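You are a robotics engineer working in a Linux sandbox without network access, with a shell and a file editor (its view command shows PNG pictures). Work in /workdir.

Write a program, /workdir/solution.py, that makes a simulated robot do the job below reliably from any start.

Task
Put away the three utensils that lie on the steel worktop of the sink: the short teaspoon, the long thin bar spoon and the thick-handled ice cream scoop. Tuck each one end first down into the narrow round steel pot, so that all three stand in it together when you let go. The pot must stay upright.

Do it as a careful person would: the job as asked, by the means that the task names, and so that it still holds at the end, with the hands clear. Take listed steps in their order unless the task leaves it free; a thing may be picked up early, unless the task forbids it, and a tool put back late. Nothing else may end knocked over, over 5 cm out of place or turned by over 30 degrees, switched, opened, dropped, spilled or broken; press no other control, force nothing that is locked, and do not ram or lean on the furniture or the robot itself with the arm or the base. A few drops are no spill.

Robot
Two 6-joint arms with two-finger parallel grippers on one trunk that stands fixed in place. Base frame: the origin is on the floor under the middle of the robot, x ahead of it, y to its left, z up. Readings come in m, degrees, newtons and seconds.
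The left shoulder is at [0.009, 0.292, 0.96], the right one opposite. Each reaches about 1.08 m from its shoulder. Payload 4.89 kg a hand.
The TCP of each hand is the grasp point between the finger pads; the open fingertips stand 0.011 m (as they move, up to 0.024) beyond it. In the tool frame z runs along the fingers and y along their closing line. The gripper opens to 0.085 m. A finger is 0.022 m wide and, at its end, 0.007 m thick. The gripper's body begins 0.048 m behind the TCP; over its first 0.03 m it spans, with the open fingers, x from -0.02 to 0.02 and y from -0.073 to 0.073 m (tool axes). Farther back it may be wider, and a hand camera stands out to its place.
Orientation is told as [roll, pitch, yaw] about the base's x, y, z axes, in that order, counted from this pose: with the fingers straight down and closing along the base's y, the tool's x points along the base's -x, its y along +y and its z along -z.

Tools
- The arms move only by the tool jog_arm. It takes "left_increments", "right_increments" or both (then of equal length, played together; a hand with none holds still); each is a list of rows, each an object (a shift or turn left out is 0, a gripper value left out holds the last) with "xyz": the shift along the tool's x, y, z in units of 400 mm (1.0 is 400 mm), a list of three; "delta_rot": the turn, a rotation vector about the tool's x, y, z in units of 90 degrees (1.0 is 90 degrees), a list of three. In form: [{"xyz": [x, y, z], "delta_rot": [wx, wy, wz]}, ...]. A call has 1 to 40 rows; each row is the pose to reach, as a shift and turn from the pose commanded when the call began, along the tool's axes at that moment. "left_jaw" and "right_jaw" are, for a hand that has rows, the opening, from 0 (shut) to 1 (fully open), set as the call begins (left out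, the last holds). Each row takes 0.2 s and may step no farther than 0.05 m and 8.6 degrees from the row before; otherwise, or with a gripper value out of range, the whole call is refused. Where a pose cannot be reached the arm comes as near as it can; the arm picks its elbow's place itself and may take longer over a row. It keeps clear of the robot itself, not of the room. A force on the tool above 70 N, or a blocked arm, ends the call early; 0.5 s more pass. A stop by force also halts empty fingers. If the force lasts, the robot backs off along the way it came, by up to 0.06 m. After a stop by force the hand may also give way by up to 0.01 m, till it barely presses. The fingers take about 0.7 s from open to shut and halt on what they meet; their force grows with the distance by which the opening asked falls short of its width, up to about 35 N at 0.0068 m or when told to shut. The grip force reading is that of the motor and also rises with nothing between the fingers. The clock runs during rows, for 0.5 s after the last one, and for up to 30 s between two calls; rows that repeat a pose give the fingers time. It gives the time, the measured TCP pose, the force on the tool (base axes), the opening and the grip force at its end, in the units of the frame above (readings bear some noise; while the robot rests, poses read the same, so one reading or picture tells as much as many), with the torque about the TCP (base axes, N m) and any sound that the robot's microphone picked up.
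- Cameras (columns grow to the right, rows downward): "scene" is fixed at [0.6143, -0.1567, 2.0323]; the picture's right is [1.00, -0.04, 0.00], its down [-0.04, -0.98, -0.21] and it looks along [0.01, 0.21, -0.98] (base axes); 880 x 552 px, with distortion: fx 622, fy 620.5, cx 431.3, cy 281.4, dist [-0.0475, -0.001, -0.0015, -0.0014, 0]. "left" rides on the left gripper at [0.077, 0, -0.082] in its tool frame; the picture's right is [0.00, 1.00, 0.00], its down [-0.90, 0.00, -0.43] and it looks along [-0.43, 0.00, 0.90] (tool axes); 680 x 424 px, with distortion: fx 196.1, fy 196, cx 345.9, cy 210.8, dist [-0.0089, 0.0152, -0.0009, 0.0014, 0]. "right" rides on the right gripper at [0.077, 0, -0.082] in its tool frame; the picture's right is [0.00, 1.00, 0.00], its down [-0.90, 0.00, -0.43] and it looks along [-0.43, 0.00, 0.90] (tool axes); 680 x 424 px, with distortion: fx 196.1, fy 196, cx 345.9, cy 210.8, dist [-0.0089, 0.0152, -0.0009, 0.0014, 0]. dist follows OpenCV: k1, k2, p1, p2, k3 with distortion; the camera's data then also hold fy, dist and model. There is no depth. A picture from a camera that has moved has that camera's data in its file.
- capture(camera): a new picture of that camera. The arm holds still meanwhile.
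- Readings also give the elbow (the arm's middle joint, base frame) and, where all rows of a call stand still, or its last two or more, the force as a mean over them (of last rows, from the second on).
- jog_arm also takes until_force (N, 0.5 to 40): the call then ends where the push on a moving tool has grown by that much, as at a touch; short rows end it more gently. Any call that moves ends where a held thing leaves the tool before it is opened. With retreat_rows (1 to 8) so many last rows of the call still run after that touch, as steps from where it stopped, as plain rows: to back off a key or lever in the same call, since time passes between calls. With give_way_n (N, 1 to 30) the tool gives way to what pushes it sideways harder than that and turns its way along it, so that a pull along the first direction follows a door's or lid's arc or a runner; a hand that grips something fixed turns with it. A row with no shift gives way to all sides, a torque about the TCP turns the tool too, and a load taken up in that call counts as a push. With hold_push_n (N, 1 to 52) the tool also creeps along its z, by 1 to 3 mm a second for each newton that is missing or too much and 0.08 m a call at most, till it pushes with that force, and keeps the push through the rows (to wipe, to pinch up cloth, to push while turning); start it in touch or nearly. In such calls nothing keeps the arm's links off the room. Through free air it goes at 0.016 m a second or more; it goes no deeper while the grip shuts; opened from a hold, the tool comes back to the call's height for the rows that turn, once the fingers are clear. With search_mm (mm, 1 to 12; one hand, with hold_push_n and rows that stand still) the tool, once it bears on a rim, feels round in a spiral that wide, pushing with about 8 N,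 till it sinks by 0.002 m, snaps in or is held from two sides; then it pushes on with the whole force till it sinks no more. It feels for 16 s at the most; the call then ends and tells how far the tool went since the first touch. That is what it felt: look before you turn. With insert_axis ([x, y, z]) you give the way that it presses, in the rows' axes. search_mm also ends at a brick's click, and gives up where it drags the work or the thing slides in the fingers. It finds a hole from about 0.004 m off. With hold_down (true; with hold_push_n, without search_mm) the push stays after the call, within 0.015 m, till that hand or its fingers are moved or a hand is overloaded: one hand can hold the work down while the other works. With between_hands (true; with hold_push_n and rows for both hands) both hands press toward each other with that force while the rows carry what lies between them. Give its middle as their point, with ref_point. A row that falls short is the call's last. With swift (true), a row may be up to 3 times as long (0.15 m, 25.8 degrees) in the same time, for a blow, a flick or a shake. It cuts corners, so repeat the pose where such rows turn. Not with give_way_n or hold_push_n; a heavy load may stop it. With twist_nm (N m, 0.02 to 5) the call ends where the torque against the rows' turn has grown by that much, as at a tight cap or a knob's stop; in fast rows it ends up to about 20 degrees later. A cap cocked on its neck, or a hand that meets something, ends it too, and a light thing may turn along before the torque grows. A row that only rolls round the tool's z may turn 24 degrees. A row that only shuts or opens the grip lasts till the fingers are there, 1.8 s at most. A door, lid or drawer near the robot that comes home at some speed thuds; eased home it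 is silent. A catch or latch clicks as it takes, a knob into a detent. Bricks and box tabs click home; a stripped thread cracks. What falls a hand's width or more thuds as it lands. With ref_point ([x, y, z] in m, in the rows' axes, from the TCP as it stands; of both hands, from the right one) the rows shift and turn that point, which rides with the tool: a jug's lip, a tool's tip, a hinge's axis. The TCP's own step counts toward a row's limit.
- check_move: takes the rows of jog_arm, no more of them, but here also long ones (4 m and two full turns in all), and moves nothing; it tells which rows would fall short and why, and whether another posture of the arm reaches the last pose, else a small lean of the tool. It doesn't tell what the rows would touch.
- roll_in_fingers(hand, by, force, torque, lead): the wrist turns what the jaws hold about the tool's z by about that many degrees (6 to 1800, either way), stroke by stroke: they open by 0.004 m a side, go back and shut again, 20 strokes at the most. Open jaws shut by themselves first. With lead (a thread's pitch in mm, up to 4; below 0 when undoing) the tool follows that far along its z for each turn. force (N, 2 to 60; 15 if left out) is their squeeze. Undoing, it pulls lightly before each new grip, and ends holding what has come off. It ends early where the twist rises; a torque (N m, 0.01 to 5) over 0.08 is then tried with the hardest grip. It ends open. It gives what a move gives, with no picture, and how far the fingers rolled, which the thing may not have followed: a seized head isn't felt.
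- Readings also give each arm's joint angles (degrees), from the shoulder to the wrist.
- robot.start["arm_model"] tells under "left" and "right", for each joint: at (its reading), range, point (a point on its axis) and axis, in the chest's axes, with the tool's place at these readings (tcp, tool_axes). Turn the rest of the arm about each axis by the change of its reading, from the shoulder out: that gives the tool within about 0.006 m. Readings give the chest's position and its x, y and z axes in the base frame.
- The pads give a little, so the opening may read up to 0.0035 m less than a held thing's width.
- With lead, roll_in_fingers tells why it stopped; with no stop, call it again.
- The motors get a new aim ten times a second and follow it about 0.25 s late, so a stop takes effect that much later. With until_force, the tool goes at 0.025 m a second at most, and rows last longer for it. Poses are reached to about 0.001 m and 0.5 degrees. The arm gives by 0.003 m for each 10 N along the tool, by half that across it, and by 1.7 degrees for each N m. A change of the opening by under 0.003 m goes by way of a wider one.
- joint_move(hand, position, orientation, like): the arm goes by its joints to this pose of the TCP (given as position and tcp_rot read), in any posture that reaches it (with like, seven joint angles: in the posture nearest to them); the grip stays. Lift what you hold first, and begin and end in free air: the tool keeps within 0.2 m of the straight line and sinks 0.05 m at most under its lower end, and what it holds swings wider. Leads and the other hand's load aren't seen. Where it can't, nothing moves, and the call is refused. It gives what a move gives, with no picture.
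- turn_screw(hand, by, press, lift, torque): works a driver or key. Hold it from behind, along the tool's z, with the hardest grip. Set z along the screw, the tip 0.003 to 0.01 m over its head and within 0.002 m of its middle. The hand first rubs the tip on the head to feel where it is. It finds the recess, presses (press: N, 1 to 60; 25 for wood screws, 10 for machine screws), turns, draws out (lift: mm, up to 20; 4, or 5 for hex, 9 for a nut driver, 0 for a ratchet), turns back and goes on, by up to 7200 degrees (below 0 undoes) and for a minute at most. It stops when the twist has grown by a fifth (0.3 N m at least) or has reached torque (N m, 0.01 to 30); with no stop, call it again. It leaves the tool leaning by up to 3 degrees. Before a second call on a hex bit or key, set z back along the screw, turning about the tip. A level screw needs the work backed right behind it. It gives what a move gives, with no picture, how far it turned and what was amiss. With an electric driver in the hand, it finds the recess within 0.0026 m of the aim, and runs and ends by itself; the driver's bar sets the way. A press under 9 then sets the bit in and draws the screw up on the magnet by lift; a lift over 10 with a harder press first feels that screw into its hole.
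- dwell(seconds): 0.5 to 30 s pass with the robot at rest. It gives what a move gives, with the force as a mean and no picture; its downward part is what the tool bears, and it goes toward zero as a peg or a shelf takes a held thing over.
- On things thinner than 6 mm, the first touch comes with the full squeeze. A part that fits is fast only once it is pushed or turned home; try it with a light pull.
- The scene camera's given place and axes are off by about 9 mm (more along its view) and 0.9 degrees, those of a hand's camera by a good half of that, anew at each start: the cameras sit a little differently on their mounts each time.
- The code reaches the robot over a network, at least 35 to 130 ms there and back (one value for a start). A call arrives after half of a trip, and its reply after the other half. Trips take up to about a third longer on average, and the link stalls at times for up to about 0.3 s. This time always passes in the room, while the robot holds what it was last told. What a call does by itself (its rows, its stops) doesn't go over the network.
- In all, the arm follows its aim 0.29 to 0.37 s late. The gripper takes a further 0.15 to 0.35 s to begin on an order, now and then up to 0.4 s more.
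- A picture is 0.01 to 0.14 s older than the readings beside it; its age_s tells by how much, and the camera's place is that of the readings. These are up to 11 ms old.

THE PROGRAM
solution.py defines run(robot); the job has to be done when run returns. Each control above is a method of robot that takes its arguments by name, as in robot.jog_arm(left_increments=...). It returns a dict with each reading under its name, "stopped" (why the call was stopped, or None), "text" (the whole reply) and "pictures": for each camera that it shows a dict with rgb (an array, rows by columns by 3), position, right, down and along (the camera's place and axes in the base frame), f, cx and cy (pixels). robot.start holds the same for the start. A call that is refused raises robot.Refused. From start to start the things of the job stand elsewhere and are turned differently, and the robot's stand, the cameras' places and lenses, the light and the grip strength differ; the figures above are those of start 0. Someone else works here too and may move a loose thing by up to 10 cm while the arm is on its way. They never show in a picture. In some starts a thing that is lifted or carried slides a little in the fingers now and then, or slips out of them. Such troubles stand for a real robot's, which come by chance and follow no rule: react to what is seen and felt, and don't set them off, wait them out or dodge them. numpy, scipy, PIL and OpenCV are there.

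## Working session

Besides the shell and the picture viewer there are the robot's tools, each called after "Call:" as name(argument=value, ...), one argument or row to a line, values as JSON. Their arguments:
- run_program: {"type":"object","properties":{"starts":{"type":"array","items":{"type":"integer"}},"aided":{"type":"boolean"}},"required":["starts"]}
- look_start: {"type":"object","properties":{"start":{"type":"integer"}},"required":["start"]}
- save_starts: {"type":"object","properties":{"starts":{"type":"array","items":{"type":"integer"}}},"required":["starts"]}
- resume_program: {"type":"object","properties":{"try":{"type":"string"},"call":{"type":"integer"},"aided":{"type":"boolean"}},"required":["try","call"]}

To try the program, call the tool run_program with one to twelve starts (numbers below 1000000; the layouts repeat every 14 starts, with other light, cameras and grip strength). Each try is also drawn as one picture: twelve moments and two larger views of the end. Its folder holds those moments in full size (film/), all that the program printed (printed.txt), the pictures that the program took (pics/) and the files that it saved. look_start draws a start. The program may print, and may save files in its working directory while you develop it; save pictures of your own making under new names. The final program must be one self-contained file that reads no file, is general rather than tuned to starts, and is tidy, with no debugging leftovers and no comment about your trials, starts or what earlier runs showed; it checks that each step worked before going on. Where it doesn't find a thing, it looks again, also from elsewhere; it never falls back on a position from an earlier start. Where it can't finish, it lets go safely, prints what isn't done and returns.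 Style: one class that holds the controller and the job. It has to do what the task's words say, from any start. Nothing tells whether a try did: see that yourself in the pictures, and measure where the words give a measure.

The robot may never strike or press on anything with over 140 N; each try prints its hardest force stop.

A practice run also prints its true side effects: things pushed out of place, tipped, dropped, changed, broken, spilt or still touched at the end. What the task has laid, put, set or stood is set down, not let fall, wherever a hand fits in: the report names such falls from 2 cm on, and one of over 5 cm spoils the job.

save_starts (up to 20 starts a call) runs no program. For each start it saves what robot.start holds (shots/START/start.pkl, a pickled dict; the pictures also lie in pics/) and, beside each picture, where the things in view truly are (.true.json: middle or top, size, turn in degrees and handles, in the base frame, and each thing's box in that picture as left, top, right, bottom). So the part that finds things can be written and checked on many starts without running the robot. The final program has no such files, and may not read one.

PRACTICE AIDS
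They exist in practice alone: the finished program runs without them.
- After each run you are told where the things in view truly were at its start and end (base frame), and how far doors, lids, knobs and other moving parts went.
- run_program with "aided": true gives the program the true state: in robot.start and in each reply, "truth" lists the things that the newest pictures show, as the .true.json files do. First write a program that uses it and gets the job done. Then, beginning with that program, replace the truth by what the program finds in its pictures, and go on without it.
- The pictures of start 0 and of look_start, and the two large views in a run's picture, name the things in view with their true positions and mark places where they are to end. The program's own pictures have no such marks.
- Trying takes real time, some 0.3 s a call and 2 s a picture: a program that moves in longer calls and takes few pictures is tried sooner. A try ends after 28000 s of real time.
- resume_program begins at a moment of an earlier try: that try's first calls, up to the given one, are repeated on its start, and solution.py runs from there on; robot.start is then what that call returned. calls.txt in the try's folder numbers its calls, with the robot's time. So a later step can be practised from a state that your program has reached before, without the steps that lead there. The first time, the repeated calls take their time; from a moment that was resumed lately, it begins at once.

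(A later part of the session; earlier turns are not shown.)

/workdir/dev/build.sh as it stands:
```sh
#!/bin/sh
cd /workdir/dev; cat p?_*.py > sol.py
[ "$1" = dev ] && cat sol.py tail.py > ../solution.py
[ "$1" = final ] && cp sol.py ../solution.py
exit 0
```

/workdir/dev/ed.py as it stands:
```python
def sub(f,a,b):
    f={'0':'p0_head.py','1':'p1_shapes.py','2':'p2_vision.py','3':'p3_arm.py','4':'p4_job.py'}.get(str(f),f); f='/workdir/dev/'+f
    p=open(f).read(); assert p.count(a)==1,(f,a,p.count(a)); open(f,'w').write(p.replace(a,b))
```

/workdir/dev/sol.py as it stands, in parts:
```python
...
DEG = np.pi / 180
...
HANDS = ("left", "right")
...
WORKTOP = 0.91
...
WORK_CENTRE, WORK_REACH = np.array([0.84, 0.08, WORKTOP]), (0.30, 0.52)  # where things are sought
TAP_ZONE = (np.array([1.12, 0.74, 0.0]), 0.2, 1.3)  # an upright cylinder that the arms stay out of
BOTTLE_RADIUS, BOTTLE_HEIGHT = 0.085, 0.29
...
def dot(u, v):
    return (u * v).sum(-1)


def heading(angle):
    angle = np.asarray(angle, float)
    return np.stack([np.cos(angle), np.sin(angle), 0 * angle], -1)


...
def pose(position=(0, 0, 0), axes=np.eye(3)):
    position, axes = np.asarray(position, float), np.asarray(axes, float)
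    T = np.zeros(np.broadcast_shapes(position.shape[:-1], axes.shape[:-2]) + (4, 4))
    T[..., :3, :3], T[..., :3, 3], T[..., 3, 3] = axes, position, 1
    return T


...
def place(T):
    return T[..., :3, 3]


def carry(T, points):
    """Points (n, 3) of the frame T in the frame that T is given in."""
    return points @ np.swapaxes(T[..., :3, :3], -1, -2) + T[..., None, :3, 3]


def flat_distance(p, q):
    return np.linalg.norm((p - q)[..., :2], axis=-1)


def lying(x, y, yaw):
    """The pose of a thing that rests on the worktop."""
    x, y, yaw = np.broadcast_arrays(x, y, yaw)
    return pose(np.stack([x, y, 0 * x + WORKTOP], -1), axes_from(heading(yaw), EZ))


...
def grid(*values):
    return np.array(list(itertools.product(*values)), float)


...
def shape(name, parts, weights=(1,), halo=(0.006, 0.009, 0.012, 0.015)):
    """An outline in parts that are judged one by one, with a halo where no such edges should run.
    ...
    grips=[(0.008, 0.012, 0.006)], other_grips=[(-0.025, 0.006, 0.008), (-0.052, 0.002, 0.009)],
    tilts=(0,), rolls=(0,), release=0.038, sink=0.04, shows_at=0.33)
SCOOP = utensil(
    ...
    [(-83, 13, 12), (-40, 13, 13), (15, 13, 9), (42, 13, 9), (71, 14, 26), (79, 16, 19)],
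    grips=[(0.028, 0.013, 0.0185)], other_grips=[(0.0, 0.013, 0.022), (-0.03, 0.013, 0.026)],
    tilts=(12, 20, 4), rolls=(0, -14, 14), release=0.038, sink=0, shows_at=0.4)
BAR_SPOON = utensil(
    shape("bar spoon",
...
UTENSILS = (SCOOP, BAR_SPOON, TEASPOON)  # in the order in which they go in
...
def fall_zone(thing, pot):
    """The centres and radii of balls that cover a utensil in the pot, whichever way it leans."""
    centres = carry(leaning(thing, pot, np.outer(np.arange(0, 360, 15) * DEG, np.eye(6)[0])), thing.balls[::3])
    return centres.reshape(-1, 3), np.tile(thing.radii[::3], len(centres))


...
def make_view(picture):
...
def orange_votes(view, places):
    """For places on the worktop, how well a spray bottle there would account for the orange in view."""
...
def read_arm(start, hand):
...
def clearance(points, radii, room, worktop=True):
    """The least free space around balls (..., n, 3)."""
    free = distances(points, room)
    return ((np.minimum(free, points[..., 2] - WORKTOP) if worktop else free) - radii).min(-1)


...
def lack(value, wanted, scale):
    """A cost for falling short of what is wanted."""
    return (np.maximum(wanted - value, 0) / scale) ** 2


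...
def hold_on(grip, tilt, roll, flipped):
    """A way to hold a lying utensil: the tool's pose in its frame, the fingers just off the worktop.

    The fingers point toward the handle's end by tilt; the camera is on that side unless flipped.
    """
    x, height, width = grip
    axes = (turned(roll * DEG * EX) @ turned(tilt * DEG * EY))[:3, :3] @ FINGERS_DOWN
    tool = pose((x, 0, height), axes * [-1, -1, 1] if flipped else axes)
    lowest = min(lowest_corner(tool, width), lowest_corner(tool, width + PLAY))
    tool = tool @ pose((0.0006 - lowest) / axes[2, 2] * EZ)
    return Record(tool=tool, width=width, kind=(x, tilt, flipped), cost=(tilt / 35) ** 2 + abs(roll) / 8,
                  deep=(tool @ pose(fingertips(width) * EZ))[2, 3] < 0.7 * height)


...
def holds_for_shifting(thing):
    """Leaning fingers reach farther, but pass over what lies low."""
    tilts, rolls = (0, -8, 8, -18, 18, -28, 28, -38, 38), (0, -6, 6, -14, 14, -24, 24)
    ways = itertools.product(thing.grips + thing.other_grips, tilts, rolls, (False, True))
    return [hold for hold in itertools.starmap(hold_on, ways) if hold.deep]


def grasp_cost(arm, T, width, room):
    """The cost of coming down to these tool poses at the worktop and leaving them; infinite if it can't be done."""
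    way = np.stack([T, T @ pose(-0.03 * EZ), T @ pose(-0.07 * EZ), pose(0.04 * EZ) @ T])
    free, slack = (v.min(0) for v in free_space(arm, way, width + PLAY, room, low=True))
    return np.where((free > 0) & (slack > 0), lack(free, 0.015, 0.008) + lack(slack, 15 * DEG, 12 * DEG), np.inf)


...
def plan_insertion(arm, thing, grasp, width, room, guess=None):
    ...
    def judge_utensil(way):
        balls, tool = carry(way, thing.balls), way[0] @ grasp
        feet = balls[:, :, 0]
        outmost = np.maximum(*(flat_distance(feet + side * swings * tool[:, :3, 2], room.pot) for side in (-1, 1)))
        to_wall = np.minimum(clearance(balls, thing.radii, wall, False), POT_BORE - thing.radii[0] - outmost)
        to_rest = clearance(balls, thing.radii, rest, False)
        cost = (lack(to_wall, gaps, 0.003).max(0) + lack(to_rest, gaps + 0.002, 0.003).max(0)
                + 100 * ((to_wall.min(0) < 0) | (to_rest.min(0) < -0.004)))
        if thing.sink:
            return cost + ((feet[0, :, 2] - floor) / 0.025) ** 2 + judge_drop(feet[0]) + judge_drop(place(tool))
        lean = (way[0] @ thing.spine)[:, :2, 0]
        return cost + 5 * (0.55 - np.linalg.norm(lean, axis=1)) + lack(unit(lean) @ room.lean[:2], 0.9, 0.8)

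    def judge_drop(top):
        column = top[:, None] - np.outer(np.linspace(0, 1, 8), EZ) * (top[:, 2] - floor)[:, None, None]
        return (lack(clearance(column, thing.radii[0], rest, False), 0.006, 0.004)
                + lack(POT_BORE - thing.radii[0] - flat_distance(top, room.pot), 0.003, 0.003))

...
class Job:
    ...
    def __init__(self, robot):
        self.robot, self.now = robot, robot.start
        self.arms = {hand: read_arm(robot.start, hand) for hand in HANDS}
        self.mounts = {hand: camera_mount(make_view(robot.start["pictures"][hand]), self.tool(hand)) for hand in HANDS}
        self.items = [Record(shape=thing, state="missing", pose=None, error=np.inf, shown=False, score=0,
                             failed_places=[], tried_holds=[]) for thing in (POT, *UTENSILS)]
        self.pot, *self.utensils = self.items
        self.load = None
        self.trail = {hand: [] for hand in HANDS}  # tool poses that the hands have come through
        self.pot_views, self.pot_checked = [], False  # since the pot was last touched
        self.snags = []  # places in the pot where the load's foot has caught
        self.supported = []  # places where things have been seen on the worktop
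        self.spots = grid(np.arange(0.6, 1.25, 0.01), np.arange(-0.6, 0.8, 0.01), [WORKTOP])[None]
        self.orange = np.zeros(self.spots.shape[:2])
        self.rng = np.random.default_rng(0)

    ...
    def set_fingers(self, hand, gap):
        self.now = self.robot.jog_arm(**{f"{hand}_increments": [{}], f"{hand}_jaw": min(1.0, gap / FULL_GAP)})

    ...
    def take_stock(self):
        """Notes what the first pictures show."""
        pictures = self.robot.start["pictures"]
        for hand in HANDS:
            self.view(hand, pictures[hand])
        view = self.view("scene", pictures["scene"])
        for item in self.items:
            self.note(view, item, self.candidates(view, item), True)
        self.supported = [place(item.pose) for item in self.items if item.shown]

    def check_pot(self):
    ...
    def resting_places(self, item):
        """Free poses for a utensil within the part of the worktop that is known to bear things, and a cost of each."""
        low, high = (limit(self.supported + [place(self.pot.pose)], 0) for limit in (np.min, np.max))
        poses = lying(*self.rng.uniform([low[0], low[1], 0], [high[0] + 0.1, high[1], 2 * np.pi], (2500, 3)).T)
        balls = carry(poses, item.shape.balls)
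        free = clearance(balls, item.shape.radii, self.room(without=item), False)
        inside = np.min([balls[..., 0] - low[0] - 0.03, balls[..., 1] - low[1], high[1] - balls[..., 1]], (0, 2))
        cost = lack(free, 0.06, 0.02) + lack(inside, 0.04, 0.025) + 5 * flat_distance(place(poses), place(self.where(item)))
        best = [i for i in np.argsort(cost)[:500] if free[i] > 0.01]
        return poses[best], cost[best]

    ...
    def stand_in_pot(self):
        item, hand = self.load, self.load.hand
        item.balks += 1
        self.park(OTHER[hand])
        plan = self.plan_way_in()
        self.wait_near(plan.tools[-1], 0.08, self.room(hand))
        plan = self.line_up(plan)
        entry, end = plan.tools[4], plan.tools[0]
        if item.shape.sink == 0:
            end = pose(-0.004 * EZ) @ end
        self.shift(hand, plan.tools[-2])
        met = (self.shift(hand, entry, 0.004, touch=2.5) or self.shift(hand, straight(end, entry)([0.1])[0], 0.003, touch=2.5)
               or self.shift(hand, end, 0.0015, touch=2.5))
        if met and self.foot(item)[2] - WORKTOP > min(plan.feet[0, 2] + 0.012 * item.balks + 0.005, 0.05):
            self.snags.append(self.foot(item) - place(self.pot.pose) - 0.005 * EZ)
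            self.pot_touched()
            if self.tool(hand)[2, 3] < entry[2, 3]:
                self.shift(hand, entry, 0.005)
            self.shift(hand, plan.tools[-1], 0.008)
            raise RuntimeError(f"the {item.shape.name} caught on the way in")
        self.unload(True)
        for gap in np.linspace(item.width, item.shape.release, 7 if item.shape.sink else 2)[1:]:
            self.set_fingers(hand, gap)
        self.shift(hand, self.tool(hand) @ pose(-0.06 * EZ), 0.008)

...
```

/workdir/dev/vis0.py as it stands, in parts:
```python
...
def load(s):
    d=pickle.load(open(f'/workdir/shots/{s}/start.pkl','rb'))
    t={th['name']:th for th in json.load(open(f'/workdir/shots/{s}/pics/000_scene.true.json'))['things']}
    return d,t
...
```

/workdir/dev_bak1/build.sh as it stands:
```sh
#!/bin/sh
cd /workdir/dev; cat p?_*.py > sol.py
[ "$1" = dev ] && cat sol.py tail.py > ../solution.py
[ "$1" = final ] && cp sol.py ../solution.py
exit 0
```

```bash
cd /workdir/dev; cat > t32.py <<'E'
# coverage: share of displaced layouts in which a utensil has no hold at all
from ob import *
import json
rng=np.random.default_rng(0)
def holds(th,grips,tilts,rolls,yaws=(0,)):
    H=[h for h in itertools.starmap(hold_on,itertools.product(th.grips+th.other_grips+grips,tilts,rolls,(False,True))) if h.deep]
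    return H
EXTRA={'ice cream scoop':[(-0.06,0.013,0.026),(-0.078,0.013,0.025)],'bar spoon':[(-0.1,0.0035,0.004)],'teaspoon':[]}
sets={}
for th in UTENSILS:
    sets[th.name]=[holds_for_shifting(th),holds(th,EXTRA[th.name],(0,-8,8,-18,18,-28,28,-38,38),(0,-6,6,-14,14,-24,24)),
      holds(th,EXTRA[th.name],(0,-8,8,-18,18,-28,28,-38,38,-50,50),(0,-6,6,-14,14,-24,24,-36,36))]
    print(th.name,[len(x) for x in sets[th.name]])
tot=np.zeros((3,2,3)); N=0
for s in range(14):
    T={t['name']:t for t in json.load(open(f'/workdir/shots/{s}/pics/000_scene.true.json'))['things']}
    st=pickle.load(open(f'/workdir/shots/{s}/start.pkl','rb')); arms={h:read_arm(st,h) for h in HANDS}
    pot=np.array([*T['steel spoon pot']['centre'][:2],WORKTOP]); out=f'{s:2d}'
    spots=grid(np.arange(0.6,1.25,0.01),np.arange(-0.6,0.8,0.01),[WORKTOP])[None]; o=sum(orange_votes(make_view(p),spots) for p in st['pictures'].values())
    bottle=spots[0,o.argmax()]
    P0={th.name:lying(*T[th.name]['centre'][:2],T[th.name]['yaw']*DEG) for th in UTENSILS}
    for i,th in enumerate(UTENSILS):
        n=300; P=pose(heading(rng.uniform(0,7,n))*rng.uniform(0.04,0.1,(n,1)))@P0[th.name]
        others=[(carry(P0[t.name],t.balls),t.radii) for t in UTENSILS[i+1:]]
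        base=Record(posts=[(bottle,0.05,1.2)],pot=pot,balls=others)
        B=carry(P,th.balls); ok=(clearance(B,th.radii,base,False)>0.01)&(B[...,0].min(1)>0.63)&(flat_distance(place(P),pot)>0.05)
        P=P[ok][:40]
        for zone in (0,1):
            room=Record(posts=[TAP_ZONE,(bottle,BOTTLE_RADIUS,WORKTOP+BOTTLE_HEIGHT)],pot=pot,balls=others+[fall_zone(t,pot) for t in UTENSILS[:i*zone]])
            if zone and not i: continue
            out+=f" | {th.name[:3]}{'Z' if zone else ' '}"
            for k,H in enumerate(sets[th.name]):
                bad=np.ones(len(P),bool)
                for h in sorted(H,key=lambda h:h.cost):
                    if not bad.any(): break
                    for a in HANDS:
                        if bad.any(): bad[bad]=~np.isfinite(grasp_cost(arms[a],P[bad]@h.tool,h.width,room))
                out+=f' {100*bad.mean():3.0f}'; tot[i,zone,k]+=bad.mean()/14
    print(out,flush=True)
print(tot*100)
E
time python t32.py
```

```text
ice cream scoop [226, 374, 402]
bar spoon [50, 60, 60]
teaspoon [102, 102, 106]
 0 | ice    0   0   0 | bar    0   0   0 | barZ   0   0   0 | tea    0   0   0 | teaZ   0   0   0
 1 | ice    2   2   2 | bar    0   0   0 | barZ   0   0   0 | tea    0   0   0 | teaZ   0   0   0
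 2 | ice    0   0   0 | bar    0   0   0 | barZ   0   0   0 | tea    0   0   0 | teaZ   0   0   0
 3 | ice    0   0   0 | bar    0   0   0 | barZ   0   0   0 | tea    5   5   5 | teaZ  50  50  50
 4 | ice    0   0   0 | bar    0   0   0 | barZ   0   0   0 | tea    0   0   0 | teaZ   0   0   0
 5 | ice    0   0   0 | bar    0   0   0 | barZ   0   0   0 | tea    0   0   0 | teaZ   0   0   0
 6 | ice    0   0   0 | bar    0   0   0 | barZ  32  32  32 | tea    0   0   0 | teaZ   0   0   0
 7 | ice    0   0   0 | bar    0   0   0 | barZ   0   0   0 | tea    0   0   0 | teaZ   0   0   0
 8 | ice   25   8   8 | bar    0   0   0 | barZ   0   0   0 | tea    0   0   0 | teaZ  57  57  57
 9 | ice    5   2   2 | bar    0   0   0 | barZ   0   0   0 | tea    0   0   0 | teaZ   0   0   0
10 | ice   40  15  15 | bar    0   0   0 | barZ   0   0   0 | tea    0   0   0 | teaZ   0   0   0
11 | ice    5   2   2 | bar    0   0   0 | barZ   0   0   0 | tea    2   2   2 | teaZ  20  20  20
12 | ice    2   2   2 | bar    0   0   0 | barZ   0   0   0 | tea    0   0   0 | teaZ  10  10  10
13 | ice    0   0   0 | bar    0   0   0 | barZ   0   0   0 | tea    0   0   0 | teaZ   0   0   0
[[[5.71 2.32 2.32]
  [0.   0.   0.  ]]

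 [[0.   0.   0.  ]
  [2.32 2.32 2.32]]

 [[0.54 0.54 0.54]
  [9.82 9.82 9.82]]]
real	0m30.720s
user	0m30.743s
sys	0m0.152s
```

```bash
cd /workdir/dev; cat > /tmp/e.py <<'E'
from ed import sub
sub(1,'''    grips=[(0.028, 0.013, 0.0185)], other_grips=[(0.0, 0.013, 0.022), (-0.03, 0.013, 0.026)],
''','''    grips=[(0.028, 0.013, 0.0185)],
    other_grips=[(0.0, 0.013, 0.022), (-0.03, 0.013, 0.026), (-0.058, 0.013, 0.026), (-0.076, 0.013, 0.025)],
''')
sub(3,'''    return Record(tool=tool, width=width, kind=(x, tilt, flipped), cost=(tilt / 35) ** 2 + abs(roll) / 8,
''','''    return Record(tool=tool, width=width, kind=(x, tilt, flipped),
                  cost=(tilt / 35) ** 2 + abs(roll) / 8 + lack(x, -0.025, 0.025),
''')
sub(0,'''TAP_ZONE =''','''WORK_AREA = [(0.71, -0.22, WORKTOP), (0.95, 0.33, WORKTOP)]  # corners, well within the worktop's edges
TAP_ZONE =''')
sub(4,'''        self.supported = [place(item.pose) for item in self.items if item.shown]
''','''        self.supported += [place(item.pose) for item in self.items if item.shown]
''')
sub(4,'''        self.supported = []  # places where things have been seen on the worktop
''','''        self.supported = list(WORK_AREA)  # places where the worktop is known to bear things
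''')
sub(4,'''limit(self.supported + [place(self.pot.pose)], 0)''','''limit(self.supported, 0)''')
sub(4,'''[high[0] + 0.1, high[1], 2 * np.pi], (2500, 3))''','''[high[0], high[1], 2 * np.pi], (3000, 3))''')
sub(4,'''np.argsort(cost)[:500] if free''','''np.argsort(cost)[:700] if free''')
sub(1,'''    tilts=(0,), rolls=(0,), release=0.038, sink=0.04''','''    tilts=(20,), rolls=(0,), release=0.038, sink=0.04''')
sub(3,'''        if thing.sink:
            return cost + ((feet[0, :, 2] - floor) / 0.025) ** 2 + judge_drop(feet[0]) + judge_drop(place(tool))
        lean = (way[0] @ thing.spine)[:, :2, 0]
''','''        lean = (way[0] @ thing.spine)[:, :2, 0]
        if thing.sink:
            return (cost + ((feet[0, :, 2] - floor) / 0.025) ** 2 + dot(lean, lean) / 0.12 ** 2
                    + judge_drop(feet[0]) + judge_drop(place(tool)))
''')
sub(4,'''        for gap in np.linspace(item.width, item.shape.release, 7 if item.shape.sink else 2)[1:]:
            self.set_fingers(hand, gap)
''','''        self.set_fingers(hand, item.shape.release)
''')
E
python /tmp/e.py 2>&1 || (cp /tmp/e.py ./_e.py; python _e.py; rm _e.py); ./build.sh dev; (python fake.py 10 0 3 > /tmp/f1.txt 2>&1 &  python fake.py 13 8 11 > /tmp/f2.txt 2>&1; wait); grep -v "^  obs" /tmp/f1.txt /tmp/f2.txt -h | cut -c1-170
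```

```text
Traceback (most recent call last):
  File "/tmp/e.py", line 1, in <module>
    from ed import sub
ModuleNotFoundError: No module named 'ed'
=== start 10
ready p:l e35 | i:l e35 | b:l e35 | t:l e35 ['p0.71/0.38', 'i0.92/0.39', 'b1.00/1.00', 't0.97/0.51']
CHECKED p:l e3 | i:l e4 | b:l e4 | t:l e5 truth pot None
PICK ice cream scoop left (-0.03, -38, True) cost 1.2 t=7.4
  width 0.026
LAY DOWN
UNLOAD [0] foot [-107.  -95.   10.]
PICK ice cream scoop right (0.028, 4, False) cost 0.0 t=52.4
  width 0.0185
  plan cost 1.0 lean 21 dir 7 tool az 7 el 25 v [-19, -1, 13, 3, -1, 4] foot z 0.016
  plan cost 1.0 lean 21 dir 5 tool az 6 el 25 v [-19, 0, 13, 3, -1, 6] foot z 0.016
UNLOAD in pot [0] foot [-19.   0.  12.]
CHECKED p:l e4 | i:s az4 el60 | b:l e3 | t:l e3 truth pot None
PICK bar spoon right (0.02, 0, False) cost 0.0 t=113.0
  width 0.004
  plan cost 2.0 lean 15 dir -3 tool az 56 el 8 v [-13, -25, 11, -26, 0, -16] foot z 0.008
  plan cost 1.8 lean 17 dir -3 tool az 56 el 9 v [-14, -25, 14, -26, 0, -16] foot z 0.008
UNLOAD in pot [0] foot [-14. -25.   4.]
CHECKED p:l e5 | i:s az4 el60 | b:s az-3 el63 | t:l e3 truth pot None
PICK teaspoon left (0.008, 20, False) cost 0.3 t=172.6
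  width 0.006
  plan cost 2.2 lean 1 dir -63 tool az 9 el 24 v [3, 26, 4, 25, -5, 17] foot z 0.044
  plan cost 2.2 lean 1 dir -65 tool az 10 el 24 v [3, 26, 4, 25, -4, 17] foot z 0.044
UNLOAD in pot [0] foot [ 3. 26. 44.]
CHECKED p:l e4 | i:s az4 el60 | b:s az-3 el63 | t:s az163 el69 truth pot None
END 226.8 ['l', 's', 's', 's'] cpu 68
=== start 0
ready p:l e35 | i:l e35 | b:l e35 | t:l e35 ['p0.84/0.64', 'i0.90/0.50', 'b0.71/0.47', 't0.87/0.57']
CHECKED p:l e3 | i:l e4 | b:l e4 | t:l e13 truth pot None
PICK ice cream scoop right (0.028, 4, True) cost 0.0 t=6.4
  width 0.0185
  plan cost 1.0 lean 21 dir -27 tool az -26 el 25 v [-16, 10, 12, -4, 4, -1] foot z 0.016
  plan cost 1.0 lean 21 dir -25 tool az -26 el 25 v [-18, 6, 11, -8, 4, 3] foot z 0.016
UNLOAD in pot [0] foot [-18.   6.  12.]
CHECKED p:l e4 | i:s az-29 el60 | b:l e3 | t:l e6 truth pot None
PICK bar spoon left (0.055, 0, False) cost 0.0 t=65.2
  width 0.004
  plan cost 2.2 lean 16 dir -33 tool az -62 el 14 v [-3, 28, 19, 13, 10, 15] foot z 0.008
  plan cost 1.9 lean 18 dir -24 tool az -63 el 14 v [-3, 27, 25, 15, 9, 15] foot z 0.008
UNLOAD in pot [0] foot [-3. 27.  4.]
CHECKED p:l e5 | i:s az-29 el60 | b:s az-21 el63 | t:l e6 truth pot None
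PICK teaspoon left (0.008, 20, False) cost 0.3 t=120.4
  width 0.006
  plan cost 2.4 lean 2 dir 33 tool az -29 el 25 v [-6, -27, -5, -26, -9, -17] foot z 0.044
  plan cost 2.2 lean 1 dir -4 tool az -34 el 25 v [-8, -26, -7, -26, -11, -15] foot z 0.045
UNLOAD in pot [0] foot [ -8. -26.  45.]
CHECKED p:l e4 | i:s az-29 el60 | b:s az-21 el63 | t:s az-33 el63 truth pot None
END 184.8 ['l', 's', 's', 's'] cpu 56
=== start 3
ready p:l e35 | i:l e35 | b:l e35 | t:l e35 ['p0.89/0.42', 'i0.61/0.59', 'b0.70/0.69', 't0.88/0.34']
CHECKED p:l e3 | i:l e8 | b:l e5 | t:l e10 truth pot None
PICK teaspoon left (-0.025, -18, False) cost 0.3 t=6.2
  width 0.008
LAY DOWN
UNLOAD [0] foot [164.  67.  -1.]
PICK ice cream scoop right (0.028, 4, True) cost 0.0 t=32.4
  width 0.0185
  plan cost 1.0 lean 21 dir -11 tool az -12 el 25 v [-19, 2, 12, -4, -3, -7] foot z 0.016
  plan cost 1.0 lean 21 dir -11 tool az -12 el 25 v [-19, 2, 12, -4, -3, -7] foot z 0.016
UNLOAD in pot [0] foot [-19.   2.  12.]
CHECKED p:l e4 | i:s az-13 el60 | b:l e2 | t:l e5 truth pot None
PICK bar spoon left (0.055, 0, False) cost 0.0 t=91.2
  width 0.004
  plan cost 2.3 lean 17 dir -18 tool az -49 el 15 v [-9, 27, 18, 18, 2, 17] foot z 0.008
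  plan cost 2.1 lean 19 dir -12 tool az -48 el 16 v [-9, 27, 22, 20, 1, 17] foot z 0.008
UNLOAD in pot [0] foot [-9. 27.  4.]
CHECKED p:l e5 | i:s az-13 el60 | b:s az-7 el64 | t:l e5 truth pot None
PICK teaspoon left (0.008, 20, False) cost 0.3 t=156.0
  width 0.006
  plan cost 2.2 lean 1 dir 78 tool az -12 el 24 v [-1, -25, 0, -24, -5, -18] foot z 0.044
  plan cost 2.2 lean 1 dir 49 tool az -16 el 24 v [-1, -25, -1, -25, -5, -18] foot z 0.044
UNLOAD in pot [0] foot [ -1. -25.  44.]
CHECKED p:l e4 | i:s az-13 el60 | b:s az-7 el64 | t:s az-170 el69 truth pot None
END 219.4 ['l', 's', 's', 's'] cpu 50
=== start 13
ready p:l e35 | i:l e35 | b:l e35 | t:l e35 ['p0.81/0.53', 'i0.65/0.60', 'b0.76/0.49', 't0.77/0.51']
CHECKED p:l e3 | i:l e6 | b:l e9 | t:l e7 truth pot None
PICK ice cream scoop left (-0.03, -8, False) cost 0.1 t=8.6
  width 0.026
LAY DOWN
UNLOAD [0] foot [-217. -210.   10.]
PICK ice cream scoop left (0.028, 4, False) cost 0.0 t=41.8
  width 0.0185
  plan cost 1.0 lean 21 dir 10 tool az 9 el 25 v [-18, -5, 13, 1, 1, 0] foot z 0.016
  plan cost 1.0 lean 21 dir 10 tool az 9 el 25 v [-18, -5, 13, 1, 2, 0] foot z 0.016
UNLOAD in pot [0] foot [-18.  -5.  12.]
CHECKED p:l e4 | i:s az16 el60 | b:l e2 | t:l e5 truth pot None
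PICK bar spoon left (0.055, 0, False) cost 0.0 t=99.6
  width 0.004
  plan cost 2.2 lean 16 dir 25 tool az -38 el 7 v [-22, 19, 2, 30, -9, 13] foot z 0.008
  plan cost 1.9 lean 18 dir 19 tool az -38 el 10 v [-22, 20, 7, 29, -9, 14] foot z 0.008
UNLOAD in pot [0] foot [-22.  20.   4.]
CHECKED p:l e5 | i:s az16 el60 | b:s az25 el64 | t:l e5 truth pot None
PICK teaspoon left (0.008, 20, False) cost 0.3 t=163.4
  width 0.006
  plan cost 2.1 lean 1 dir 114 tool az 15 el 24 v [12, -21, 12, -21, 4, -18] foot z 0.044
  plan cost 2.1 lean 1 dir 98 tool az 14 el 24 v [12, -21, 12, -20, 4, -18] foot z 0.044
UNLOAD in pot [0] foot [ 12. -21.  44.]
CHECKED p:l e4 | i:s az16 el60 | b:s az25 el64 | t:s az-136 el68 truth pot None
END 223.4 ['l', 's', 's', 's'] cpu 42
=== start 8
ready p:l e35 | i:l e35 | b:l e35 | t:l e35 ['p0.92/0.45', 'i0.72/0.64', 'b0.86/0.28', 't0.60/0.60']
CHECKED p:l e3 | i:l e9 | b:l e4 | t:l e6 truth pot None
PICK teaspoon left (0.008, 0, False) cost 0.0 t=6.4
  width 0.006
LAY DOWN
UNLOAD [0] foot [ 85. -99.  -1.]
PICK ice cream scoop right (0.028, 4, False) cost 1.8 t=35.2
  width 0.0185
  plan cost 0.8 lean 23 dir 26 tool az 27 el 27 v [-17, -8, 15, 8, 3, -1] foot z 0.016
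  plan cost 0.8 lean 23 dir 26 tool az 27 el 27 v [-17, -8, 15, 8, 3, -1] foot z 0.016
UNLOAD in pot [0] foot [-17.  -8.  12.]
CHECKED p:l e4 | i:s az20 el60 | b:l e4 | t:l e3 truth pot None
PICK bar spoon left (0.055, 0, False) cost 0.0 t=97.6
  width 0.004
  plan cost 2.0 lean 15 dir 1 tool az -31 el 13 v [-22, 18, 3, 18, -9, 13] foot z 0.008
  plan cost 1.8 lean 19 dir 24 tool az -29 el 12 v [-23, 17, 5, 29, -6, 16] foot z 0.008
UNLOAD in pot [0] foot [-23.  17.   4.]
CHECKED p:l e5 | i:s az20 el60 | b:s az29 el64 | t:l e3 truth pot None
PICK teaspoon left (0.008, 20, False) cost 0.3 t=159.2
  width 0.006
  plan cost 2.2 lean 1 dir 42 tool az 11 el 25 v [13, -23, 13, -23, 4, -17] foot z 0.044
  plan cost 2.2 lean 0 dir 79 tool az 12 el 24 v [14, -23, 14, -22, 5, -17] foot z 0.045
UNLOAD in pot [0] foot [ 14. -23.  44.]
CHECKED p:l e4 | i:s az20 el60 | b:s az29 el64 | t:s az-135 el68 truth pot None
END 227.8 ['l', 's', 's', 's'] cpu 62
=== start 11
ready p:l e35 | i:l e35 | b:l e35 | t:l e35 ['p0.82/0.54', 'i0.69/0.36', 'b0.91/0.91', 't0.79/0.76']
CHECKED p:l e3 | i:l e5 | b:l e5 | t:l e4 truth pot None
PICK ice cream scoop right (0.028, 4, False) cost 0.0 t=7.4
  width 0.0185
  plan cost 1.0 lean 21 dir 12 tool az 13 el 25 v [-19, -2, 12, 4, -1, 7] foot z 0.016
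  plan cost 1.0 lean 21 dir 17 tool az 17 el 25 v [-19, -4, 12, 5, 3, 6] foot z 0.016
UNLOAD in pot [0] foot [-19.  -4.  12.]
CHECKED p:l e4 | i:s az13 el60 | b:l e4 | t:l e3 truth pot None
PICK bar spoon left (0.055, 0, False) cost 0.0 t=70.0
  width 0.004
  plan cost 2.3 lean 14 dir 3 tool az -46 el 9 v [-17, 23, 6, 24, -8, 13] foot z 0.008
  plan cost 2.1 lean 17 dir 14 tool az -47 el 8 v [-19, 21, 8, 28, -7, 14] foot z 0.008
UNLOAD in pot [0] foot [-20.  21.   4.]
CHECKED p:l e5 | i:s az13 el60 | b:s az20 el64 | t:l e3 truth pot None
PICK teaspoon left (0.008, 8, False) cost 0.8 t=131.4
  width 0.006
LAY DOWN
UNLOAD [0] foot [ 56. 187.  -1.]
PICK teaspoon left (0.008, 20, False) cost 0.3 t=164.6
  width 0.006
  plan cost 2.1 lean 1 dir 61 tool az 10 el 25 v [7, -23, 8, -22, 3, -18] foot z 0.044
  plan cost 2.1 lean 1 dir 82 tool az 11 el 24 v [8, -22, 8, -22, 4, -18] foot z 0.044
UNLOAD in pot [0] foot [  8. -22.  44.]
CHECKED p:l e4 | i:s az13 el60 | b:s az20 el64 | t:s az-123 el68 truth pot None
END 225.8 ['l', 's', 's', 's'] cpu 58
```

```bash
cd /workdir/dev; grep -n "WORK_AREA\|tilts=(20" p*.py; ./build.sh dev; cat t27.py; cat pr.sh
```

```text
p0_head.py:25:WORK_AREA = [(0.71, -0.22, WORKTOP), (0.95, 0.33, WORKTOP)]  # corners, well within the worktop's edges
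p1_shapes.py:81:    tilts=(20,), rolls=(0,), release=0.038, sink=0.04, shows_at=0.33)
p4_job.py:27:        self.supported = list(WORK_AREA)  # places where the worktop is known to bear things
from ob import *
import re
for run in sorted(sum((glob.glob(f'/workdir/runs/{a}*') for a in sys.argv[1:]),[])):
    tr={}
    for f in sorted(glob.glob(run+'/obs*.pkl')): tr.update(pickle.load(open(f,'rb'))['truth'])
    if 'pot' not in tr: continue
    p=np.array(tr['pot']['centre'])-0.05*EZ; s=run[14:]
    for k in ('ice cream scoop','bar spoon','teaspoon'):
        c,h=np.array(tr[k]['centre']),np.array(tr[k]['handles'][0]); a=unit(c-h); ft=c+SH[k].ends[0,0]*a-p; st=ft+a*(0.1-ft[2])/a[2]
        s+=f" | {k[0]} foot {np.round(ft*1000).astype(int)} rim {np.round(st[:2]*1000).astype(int)}"
    pl=re.findall(r'plan cost.*',open(run+'/printed.txt').read())
    print(re.sub(r'\[ +','[',re.sub(' +',' ',s)),'\n        ',pl[-1] if pl else '')
#!/bin/sh
# compact print: drops the repeated standing reports in obs lines
sed -E '/^  obs/ s/(\| )?[ibt]:s d\[[^]]*\] a[0-9]+ az-?[0-9]+ el[0-9]+ ?//g; /^  obs/ s/(\| )?[ibt]:s az-?[0-9]+ el[0-9]+ ?//g' /workdir/runs/$(printf %03d ${1%.*})_start${1#*.}/printed.txt | cut -c1-210
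```

Call:
run_program(
  starts=[10,13,11,18],
  aided=true,
)

```text
start 10: the program ran to its end; ended at 495 s after 143 calls; force stops 0; side effects: none; picture: runs/018_start10/film.png
truly, at the start (base frame, m): ice cream scoop middle [0.959, -0.034, 0.923], turned 6.0 degrees; steel spoon pot middle [0.906, 0.069, 0.96], turned 3.0 degrees; teaspoon middle [0.817, 0.196, 0.917], turned -81.0 degrees; bar spoon middle [0.724, 0.0, 0.914], turned -87.0 degrees
truly, at the end (base frame, m): ice cream scoop middle [0.925, 0.075, 0.999], turned 23.0 degrees; steel spoon pot middle [0.906, 0.069, 0.96], turned 3.0 degrees; teaspoon middle [0.923, 0.05, 0.988], turned 8.0 degrees; bar spoon middle [0.928, 0.108, 1.045], turned 34.0 degrees
truly, parts that move: spray bottle trigger turns from 0 (shut) to 20 (open) degrees: -0 at the start, -0 to -0 on the way, -0 at the end; top sink unit drawer slides from 0 (shut) to 475 (open) mm: 0 at the start, 0 to 0 on the way, 0 at the end; second sink unit drawer slides from 0 (shut) to 475 (open) mm: 0 at the start, 0 to 0 on the way, 0 at the end
63 | b:h d[-1,0,-1] a1 | t:l d[1,-6,0] a0 e4  p0.72 t0.47
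    fit004 held bar 0.63 [0.6, 0.62] d[2,0,4] a1 [1, 0, 1, -2, 0, 1] taken d[0,3,6] a1
  plan cost 0.8 lean 24 dir 37 tool az -34 el 10 v [-27, 5, 6, 29, -12, 9] foot z 0.008
  obs022 [101] t=328.6 right p:l d[-1,-1,0] e4 | i:s d[1,-2,1] a4 az26 el63 | b:h d[2,0,4] a1 | t:l d[1,-6,0] a0 e4  p0.78 t0.40
    fit005 held bar 0.67 [0.63, 0.66] d[2,0,3] a1 [2, 0, 1, -2, 0, -1] taken d[0,2,6] a2
    [106] t=343.4 left rows 11 pos [0.9243, 0.1347, 1.1068] F [-0.5, 0.2, 1.1] gap 0.004 :: stopped in row 6 (left hand):  
UNLOAD in pot [106] foot [-25.   7.  11.]
  obs023 [111] t=357.4 right p:l d[-2,2,0] e6 | t:l d[1,-6,0] a0 e4  t0.80 p0.72
  obs024 [113] t=361.0 right p:l d[-3,0,0] e5 | t:l d[1,-6,0] a0 e4  t0.77 p0.71
    fit006 standing ice 0.56 [0.56, 0.46] d[-2,0,-1] a3 
    fit007 standing bar 0.55 [0.65, 0.42] d[-3,-1,3] a1 
CHECKED p:l d[-3,0,0] e5 | i:s d[-2,0,-1] a3 az20 el57 | b:s d[-3,-1,3] a1 az35 el63 | t:l d[1,-6,0] a0 e4 truth pot [0.906, 0.069, 0.96]
PICK teaspoon left (0.008, 20, False) cost 0.3 t=361.0
  obs025 [117] t=399.0 left i:s d[-2,0,-1] a3 az20 el57 | b:s d[-3,-1,3] a1 az35 el63 | t:l d[0,-1,0] a0 e2  t0.79
  obs026 [119] t=401.2 left i:s d[-2,0,-1] a3 az20 el57 | b:s d[-3,-1,3] a1 az35 el63 | t:l d[1,-1,0] a0 e2  t0.74
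  width 0.006
  plan cost 2.2 lean 1 dir -11 tool az 8 el 25 v [12, -24, 13, -24, 2, -17] foot z 0.045
  obs027 [127] t=426.1 right p:l d[-1,2,0] e7 | i:s d[0,2,-1] a3 az20 el57 | b:s d[-1,2,3] a1 az35 el63  p0.80
    fit008 held tea 0.44 [0.33, 0.44] d[0,0,0] a1 [0, 1, 0, -1, 0, -8] taken d[1,0,0] a1
  plan cost 2.1 lean 1 dir 27 tool az 7 el 26 v [12, -24, 13, -24, 2, -17] foot z 0.044
  obs028 [130] t=428.9 right p:l d[-1,2,0] e7 | i:s d[0,2,-1] a3 az20 el57 | b:s d[-1,1,3] a1 az35 el63 | t:h d[0,1,0] a1  p0.78
    fit009 held tea 0.43 [0.28, 0.43] d[0,0,0] a1 [0, 1, 0, 0, 0, 0] taken d[0,0,0] a1
UNLOAD in pot [135] foot [ 13. -24.  44.]
  obs029 [140] t=455.9 left p:l d[-2,-1,0] e4  p0.66
  obs030 [142] t=459.2 left p:l d[-2,0,0] e5  p0.72
    fit010 standing ice 0.56 [0.58, 0.44] d[-1,-1,0] a2 
    fit011 standing bar 0.55 [0.52, 0.55] d[-2,1,3] a0 
    fit012 standing tea 0.48 [0.46, 0.38] d[-5,3,8] a2 
CHECKED p:l d[-2,0,0] e5 | i:s d[-1,-1,0] a2 az21 el58 | b:s d[-2,1,3] a0 az35 el63 | t:s d[-5,3,8] a2 az18 el62 truth pot [0.906, 0.069, 0.96]
END t 495.4 cpu 192 {'pot': 'lying', 'ice cream scoop': 'standing', 'bar spoon': 'standing', 'teaspoon': 'standing'}

start 13: the program ran to its end; ended at 416 s after 122 calls; force stops 0; side effects: none; picture: runs/018_start13/film.png
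truly, at the start (base frame, m): ice cream scoop middle [0.875, 0.022, 0.923], turned -32.0 degrees; steel spoon pot middle [0.995, 0.19, 0.96], turned -114.0 degrees; teaspoon middle [0.661, 0.256, 0.917], turned 63.0 degrees; bar spoon middle [0.697, 0.025, 0.914], turned 78.0 degrees
truly, at the end (base frame, m): ice cream scoop middle [1.015, 0.186, 0.999], turned 1.0 degrees; steel spoon pot middle [0.995, 0.188, 0.96], turned -113.0 degrees; teaspoon middle [1.008, 0.168, 0.986], turned -19.0 degrees; bar spoon middle [1.036, 0.208, 1.042], turned 4.0 degrees
truly, parts that move: top sink unit drawer slides from 0 (shut) to 475 (open) mm: 0 at the start, 0 to 0 on the way, 0 at the end; spray bottle trigger turns from 0 (shut) to 20 (open) degrees: -0 at the start, -0 to -0 on the way, -0 at the end; second sink unit drawer slides from 0 (shut) to 475 (open) mm: 0 at the start, 0 to 0 on the way, 0 at the end; tap spout turns from 0 (shut) to 60 (open) degrees: 0 at the start, 0 to 0 on the way, 0 at the end
 1.8 lean 18 dir 2 tool az -41 el 13 v [-13, 24, 16, 25, 1, 17] foot z 0.008
  obs016 [76] t=254.8 right p:l d[-1,-1,0] e4 | i:s d[1,0,-1] a3 az-3 el58 | t:l d[2,-1,0] a2 e6  p0.76 t0.67
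    fit003 held bar 0.62 [0.69, 0.53] d[-2,-1,-5] a0 [-2, 0, -1, -1, 0, 3] taken d[-2,0,-7] a1
  plan cost 1.9 lean 17 dir 1 tool az -41 el 14 v [-12, 25, 16, 25, -2, 17] foot z 0.008
  obs017 [79] t=259.1 right p:l d[-1,-1,0] e4 | i:s d[1,0,-1] a3 az-3 el58 | b:h d[-1,0,-5] a1 | t:l d[2,-1,0] a1 e6  p0.74 t0.68
    fit004 held bar 0.66 [0.7, 0.57] d[-1,0,-5] a1 [-3, -1, -1, -1, 0, 4] taken d[-2,0,-8] a2
UNLOAD in pot [84] foot [-13.  25.   5.]
  obs018 [90] t=291.6 left p:l d[-1,0,0] e5 | t:l d[0,-1,0] a1 e7  t0.84 p0.59/0.59
  obs019 [92] t=294.7 left p:l d[0,-1,0] e5 | t:l d[1,-7,0] a3 e6  t0.62 p0.69
    fit005 standing ice 0.53 [0.46, 0.52] d[2,1,1] a3 
    fit006 standing bar 0.67 [0.6, 0.68] d[1,0,0] a1 
CHECKED p:l d[0,-1,0] e5 | i:s d[2,1,1] a3 az5 el58 | b:s d[1,0,0] a1 az5 el62 | t:l d[1,-7,0] a3 e6 truth pot [0.995, 0.19, 0.96]
PICK teaspoon left (0.008, 20, False) cost 0.3 t=294.7
  obs020 [94] t=319.5 left i:s d[2,1,1] a3 az5 el58 | b:s d[1,0,0] a1 az5 el62 | t:l d[1,0,0] a0 e2  t0.58/0.59
  obs021 [96] t=322.1 left i:s d[2,1,1] a3 az5 el58 | b:s d[1,0,0] a1 az5 el62 | t:l d[1,0,0] a0 e2  t0.56/0.56
  width 0.0059
  plan cost 2.5 lean 2 dir 17 tool az -3 el 26 v [5, -27, 7, -26, -1, -19] foot z 0.044
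  obs022 [105] t=347.2 right p:l d[1,0,0] e6 | i:s d[3,2,1] a3 az5 el58 | b:s d[2,1,0] a1 az5 el62  p0.81
    fit007 held tea 0.45 [0.39, 0.43] d[0,-1,1] a0 [1, -1, 0, 0, 0, -3] taken d[0,0,2] a1
  plan cost 2.3 lean 2 dir -12 tool az -4 el 25 v [6, -27, 7, -27, -2, -19] foot z 0.043
  obs023 [108] t=349.4 right p:l d[1,0,0] e6 | i:s d[3,2,1] a3 az5 el58 | b:s d[3,1,0] a1 az5 el62 | t:h d[0,-1,1] a3  p0.82
    fit008 held tea 0.36 [0.25, 0.36] d[0,0,1] a3 [0, 0, 0, 1, 0, -2] taken d[0,0,1] a3
UNLOAD in pot [113] foot [  7. -28.  43.]
  obs024 [119] t=377.6 left p:l d[-1,-1,0] e4  p0.68
  obs025 [121] t=380.2 left p:l d[-1,-1,0] e4  p0.59/0.59
    fit009 standing ice 0.66 [0.67, 0.51] d[-1,-1,0] a0 
    fit010 standing bar 0.71 [0.69, 0.67] d[0,0,3] a1 
    fit011 standing tea 0.43 [0.44, 0.25] d[-2,2,2] a6 
CHECKED p:l d[-1,-1,0] e4 | i:s d[-1,-1,0] a0 az2 el60 | b:s d[0,0,3] a1 az5 el62 | t:s d[-2,2,2] a6 az-10 el64 truth pot [0.995, 0.188, 0.96]
END t 415.9 cpu 149 {'pot': 'lying', 'ice cream scoop': 'standing', 'bar spoon': 'standing', 'teaspoon': 'standing'}

start 11: the program ran to its end; ended at 387 s after 113 calls; force stops 0; side effects: none; picture: runs/018_start11/film.png
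truly, at the start (base frame, m): ice cream scoop middle [0.808, -0.11, 0.923], turned -109.0 degrees; steel spoon pot middle [0.921, 0.066, 0.96], turned 23.0 degrees; teaspoon middle [0.936, 0.199, 0.917], turned -119.0 degrees; bar spoon middle [0.658, 0.028, 0.914], turned 94.0 degrees
truly, at the end (base frame, m): ice cream scoop middle [0.942, 0.067, 0.999], turned -12.0 degrees; steel spoon pot middle [0.921, 0.066, 0.96], turned 23.0 degrees; teaspoon middle [0.921, 0.043, 0.988], turned -26.0 degrees; bar spoon middle [0.958, 0.039, 1.04], turned -18.0 degrees
truly, parts that move: spray bottle trigger turns from 0 (shut) to 20 (open) degrees: -0 at the start, -0 to -0 on the way, -0 at the end; top sink unit drawer slides from 0 (shut) to 475 (open) mm: 0 at the start, 0 to 0 on the way, 0 at the end; second sink unit drawer slides from 0 (shut) to 475 (open) mm: 0 at the start, 0 to 0 on the way, 0 at the end
:l d[1,-3,0] a0 e5  p0.71 t0.56
    fit004 held bar 0.70 [0.81, 0.5] d[0,0,1] a1 [1, 0, 0, -1, 0, -9] taken d[-1,-1,2] a3
    [60] t=203.9 right rows 10 pos [0.9547, 0.017, 1.1075] F [0.4, 0.5, -0.5] gap 0.0041 :: stopped in row 7 (right hand): 
UNLOAD in pot [60] foot [-20. -15.   9.]
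  obs014 [65] t=218.8 left p:l d[-2,0,0] e5 | t:l d[0,-1,0] a1 e5  t0.71 p0.90
  obs015 [67] t=221.7 left p:l d[-1,1,0] e5 | t:l d[0,-1,0] a1 e6  t0.59 p0.70
    fit005 standing ice 0.51 [0.44, 0.48] d[-2,0,-2] a1 
    fit006 standing bar 0.64 [0.61, 0.63] d[0,0,2] a0 
CHECKED p:l d[-1,1,0] e5 | i:s d[-2,0,-2] a1 az-12 el59 | b:s d[0,0,2] a0 az-19 el60 | t:l d[0,-1,0] a1 e6 truth pot [0.921, 0.066, 0.96]
PICK teaspoon left (0.008, 8, False) cost 0.8 t=221.7
  obs016 [69] t=252.2 left i:s d[-2,0,-2] a1 az-12 el59 | b:s d[0,0,2] a0 az-19 el60 | t:l d[0,-1,0] a2 e2  t0.75
  obs017 [71] t=254.3 left i:s d[-2,0,-2] a1 az-12 el59 | b:s d[0,0,2] a0 az-19 el60 | t:l d[0,0,0] a2 e2  t0.77
  width 0.0057
LAY DOWN
UNLOAD [80] foot [ 83. 171.   2.]
PICK teaspoon left (0.008, 20, False) cost 0.3 t=279.5
  obs018 [84] t=287.3 left i:s d[-2,0,-2] a1 az-12 el59 | b:s d[0,0,2] a0 az-19 el60 | t:l d[1,0,0] a1 e2  t0.85
  obs019 [86] t=289.5 left i:s d[-2,0,-2] a1 az-12 el59 | b:s d[0,0,2] a0 az-19 el60 | t:l d[0,0,0] a1 e2  t0.79
  width 0.006
  plan cost 2.7 lean 4 dir 6 tool az -21 el 27 v [-7, -26, -3, -26, -7, -18] foot z 0.045
  obs020 [95] t=316.3 right p:l d[3,1,0] e5 | i:s d[3,1,-2] a1 az-12 el59 | b:s d[4,0,2] a0 az-19 el60  p0.65
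    fit007 held tea 0.32 [0.27, 0.32] d[0,0,1] a1 [-1, 0, 0, 1, 0, 8] taken d[0,0,0] a2
  plan cost 2.5 lean 1 dir -25 tool az -25 el 25 v [-4, -27, -2, -28, -8, -17] foot z 0.045
  obs021 [98] t=318.8 right p:l d[3,1,0] e5 | i:s d[2,0,-2] a1 az-12 el59 | b:s d[4,0,2] a0 az-19 el60 | t:h d[0,-1,1] a3  p0.69
    fit008 held tea 0.33 [0.39, 0.23] d[1,-1,2] a1 [-2, 0, 0, 1, 0, -13] taken d[0,0,0] a2
UNLOAD in pot [103] foot [ -3. -27.  45.]
  obs022 [109] t=347.6 left p:l d[0,1,0] e4  p0.75
  obs023 [111] t=352.2 left p:l d[-1,1,0] e4  p0.67
    fit009 standing ice 0.51 [0.53, 0.4] d[0,0,1] a1 
    fit010 standing bar 0.57 [0.67, 0.23] d[-1,2,1] a1 
    fit011 standing tea 0.46 [0.52, 0.33] d[1,1,1] a3 
CHECKED p:l d[-1,1,0] e4 | i:s d[0,0,1] a1 az-11 el61 | b:s d[-1,2,1] a1 az-18 el61 | t:s d[1,1,1] a3 az-25 el59 truth pot [0.921, 0.066, 0.96]
END t 387.1 cpu 141 {'pot': 'lying', 'ice cream scoop': 'standing', 'bar spoon': 'standing', 'teaspoon': 'standing'}

start 18: the program ran to its end; ended at 400 s after 118 calls; force stops 0; side effects: none; picture: runs/018_start18/film.png
truly, at the start (base frame, m): ice cream scoop middle [0.728, -0.235, 0.923], turned -45.0 degrees; steel spoon pot middle [0.897, -0.011, 0.96], turned -173.0 degrees; teaspoon middle [0.85, 0.172, 0.917], turned 107.0 degrees; bar spoon middle [0.717, 0.244, 0.914], turned 65.0 degrees
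truly, at the end (base frame, m): ice cream scoop middle [0.908, 0.007, 0.998], turned 54.0 degrees; steel spoon pot middle [0.896, -0.01, 0.96], turned -175.0 degrees; teaspoon middle [0.878, 0.005, 0.985], turned 39.0 degrees; bar spoon middle [0.903, 0.033, 1.045], turned 54.0 degrees
truly, parts that move: spray bottle trigger turns from 0 (shut) to 20 (open) degrees: -0 at the start, -0 to -0 on the way, -0 at the end; top sink unit drawer slides from 0 (shut) to 475 (open) mm: 0 at the start, 0 to 0 on the way, 0 at the end; second sink unit drawer slides from 0 (shut) to 475 (open) mm: 0 at the start, 0 to 0 on the way, 0 at the end
62
  plan cost 11.3 lean 1 dir -177 tool az 23 el 23 v [-11, 15, -11, 15, -16, 3] foot z 0.041
  obs016 [80] t=270.7 right p:l d[-2,0,0] e6 | i:s d[-2,-2,1] a1 az56 el60 | b:s d[0,0,8] a2 az58 el67  p0.79
    fit008 held tea 0.50 [0.53, 0.38] d[2,1,2] a3 [-2, 0, 1, 2, 0, 2] taken d[0,0,0] a1
  plan cost 11.6 lean 1 dir -78 tool az 24 el 22 v [-10, 17, -10, 16, -14, 1] foot z 0.044
  obs017 [83] t=273.6 right p:l d[-1,0,0] e6 | i:s d[-1,-2,1] a1 az56 el60 | b:s d[1,0,8] a2 az58 el67 | t:h d[2,0,2] a4  p0.71
    fit009 held tea 0.47 [0.49, 0.39] d[2,0,2] a4 [-2, 0, 0, 2, 0, 3] taken d[1,0,0] a2
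    [87] t=281.3 left rows 22 pos [0.8655, -0.0101, 1.0586] F [0.3, -0.5, -0.4] gap 0.0062 :: stopped in row 15 (left hand): 
the teaspoon caught on the way in
  obs018 [92] t=292.1 right p:l d[-1,2,0] e6 | t:h d[1,0,2] a1  p0.75
  obs019 [94] t=295.0 right p:l d[-4,3,0] e6 | t:h d[1,0,2] a1  p0.63
    fit010 standing ice 0.52 [0.53, 0.37] d[-3,1,0] a1 
    fit011 standing bar 0.41 [0.45, 0.31] d[-2,2,3] a2 
CHECKED p:l d[-4,3,0] e6 | i:s d[-3,1,0] a1 az54 el59 | b:s d[-2,2,3] a2 az54 el66 | t:h d[1,0,2] a1 truth pot [0.897, -0.01, 0.96]
  plan cost 7.8 lean 9 dir 6 tool az 30 el 30 v [-21, 20, -12, 21, -15, 11] foot z 0.045
  obs020 [98] t=330.7 right p:l d[-1,0,0] e5 | i:s d[0,-2,0] a1 az54 el59 | b:s d[1,-1,3] a2 az54 el66  p0.82
    fit012 held tea 0.50 [0.59, 0.28] d[1,-1,0] a3 [-1, 0, 1, 4, 0, 0] taken d[1,0,0] a2
  plan cost 7.9 lean 10 dir 20 tool az 34 el 29 v [-22, 18, -13, 22, -14, 13] foot z 0.045
  obs021 [101] t=333.3 right i:s d[0,-2,0] a1 az54 el59 | b:s d[1,-1,3] a2 az54 el66 | t:h d[0,0,1] a2  
  obs022 [103] t=336.1 right i:s d[0,-2,0] a1 az54 el59 | b:s d[1,-1,3] a2 az54 el66  
  obs023 [105] t=338.6 right p:l d[0,1,0] e7 | i:s d[1,-2,0] a1 az54 el59 | b:s d[3,0,3] a2 az54 el66  p0.73
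    fit013 held tea 0.39 [0.42, 0.23] d[1,0,1] a3 [-1, 0, 1, 4, 0, -3] taken d[1,0,1] a1
UNLOAD in pot [110] foot [-23.  17.  44.]
  obs024 [115] t=362.4 right p:l d[-1,1,0] e5  p0.72
  obs025 [117] t=365.9 right p:l d[-4,2,0] e6  p0.57/0.57
    fit014 standing ice 0.60 [0.59, 0.5] d[-5,0,3] a3 
    fit015 standing bar 0.48 [0.53, 0.39] d[-3,-1,1] a1 
    fit016 standing tea 0.52 [0.0, 0.52] d[17,-19,2] a13 
CHECKED p:l d[-4,2,0] e6 | i:s d[-5,0,3] a3 az55 el60 | b:s d[-3,-1,1] a1 az54 el65 | t:s d[17,-19,2] a13 az73 el65 truth pot [0.896, -0.01, 0.96]
END t 400.3 cpu 150 {'pot': 'lying', 'ice cream scoop': 'standing', 'bar spoon': 'standing', 'teaspoon': 'standing'}
```

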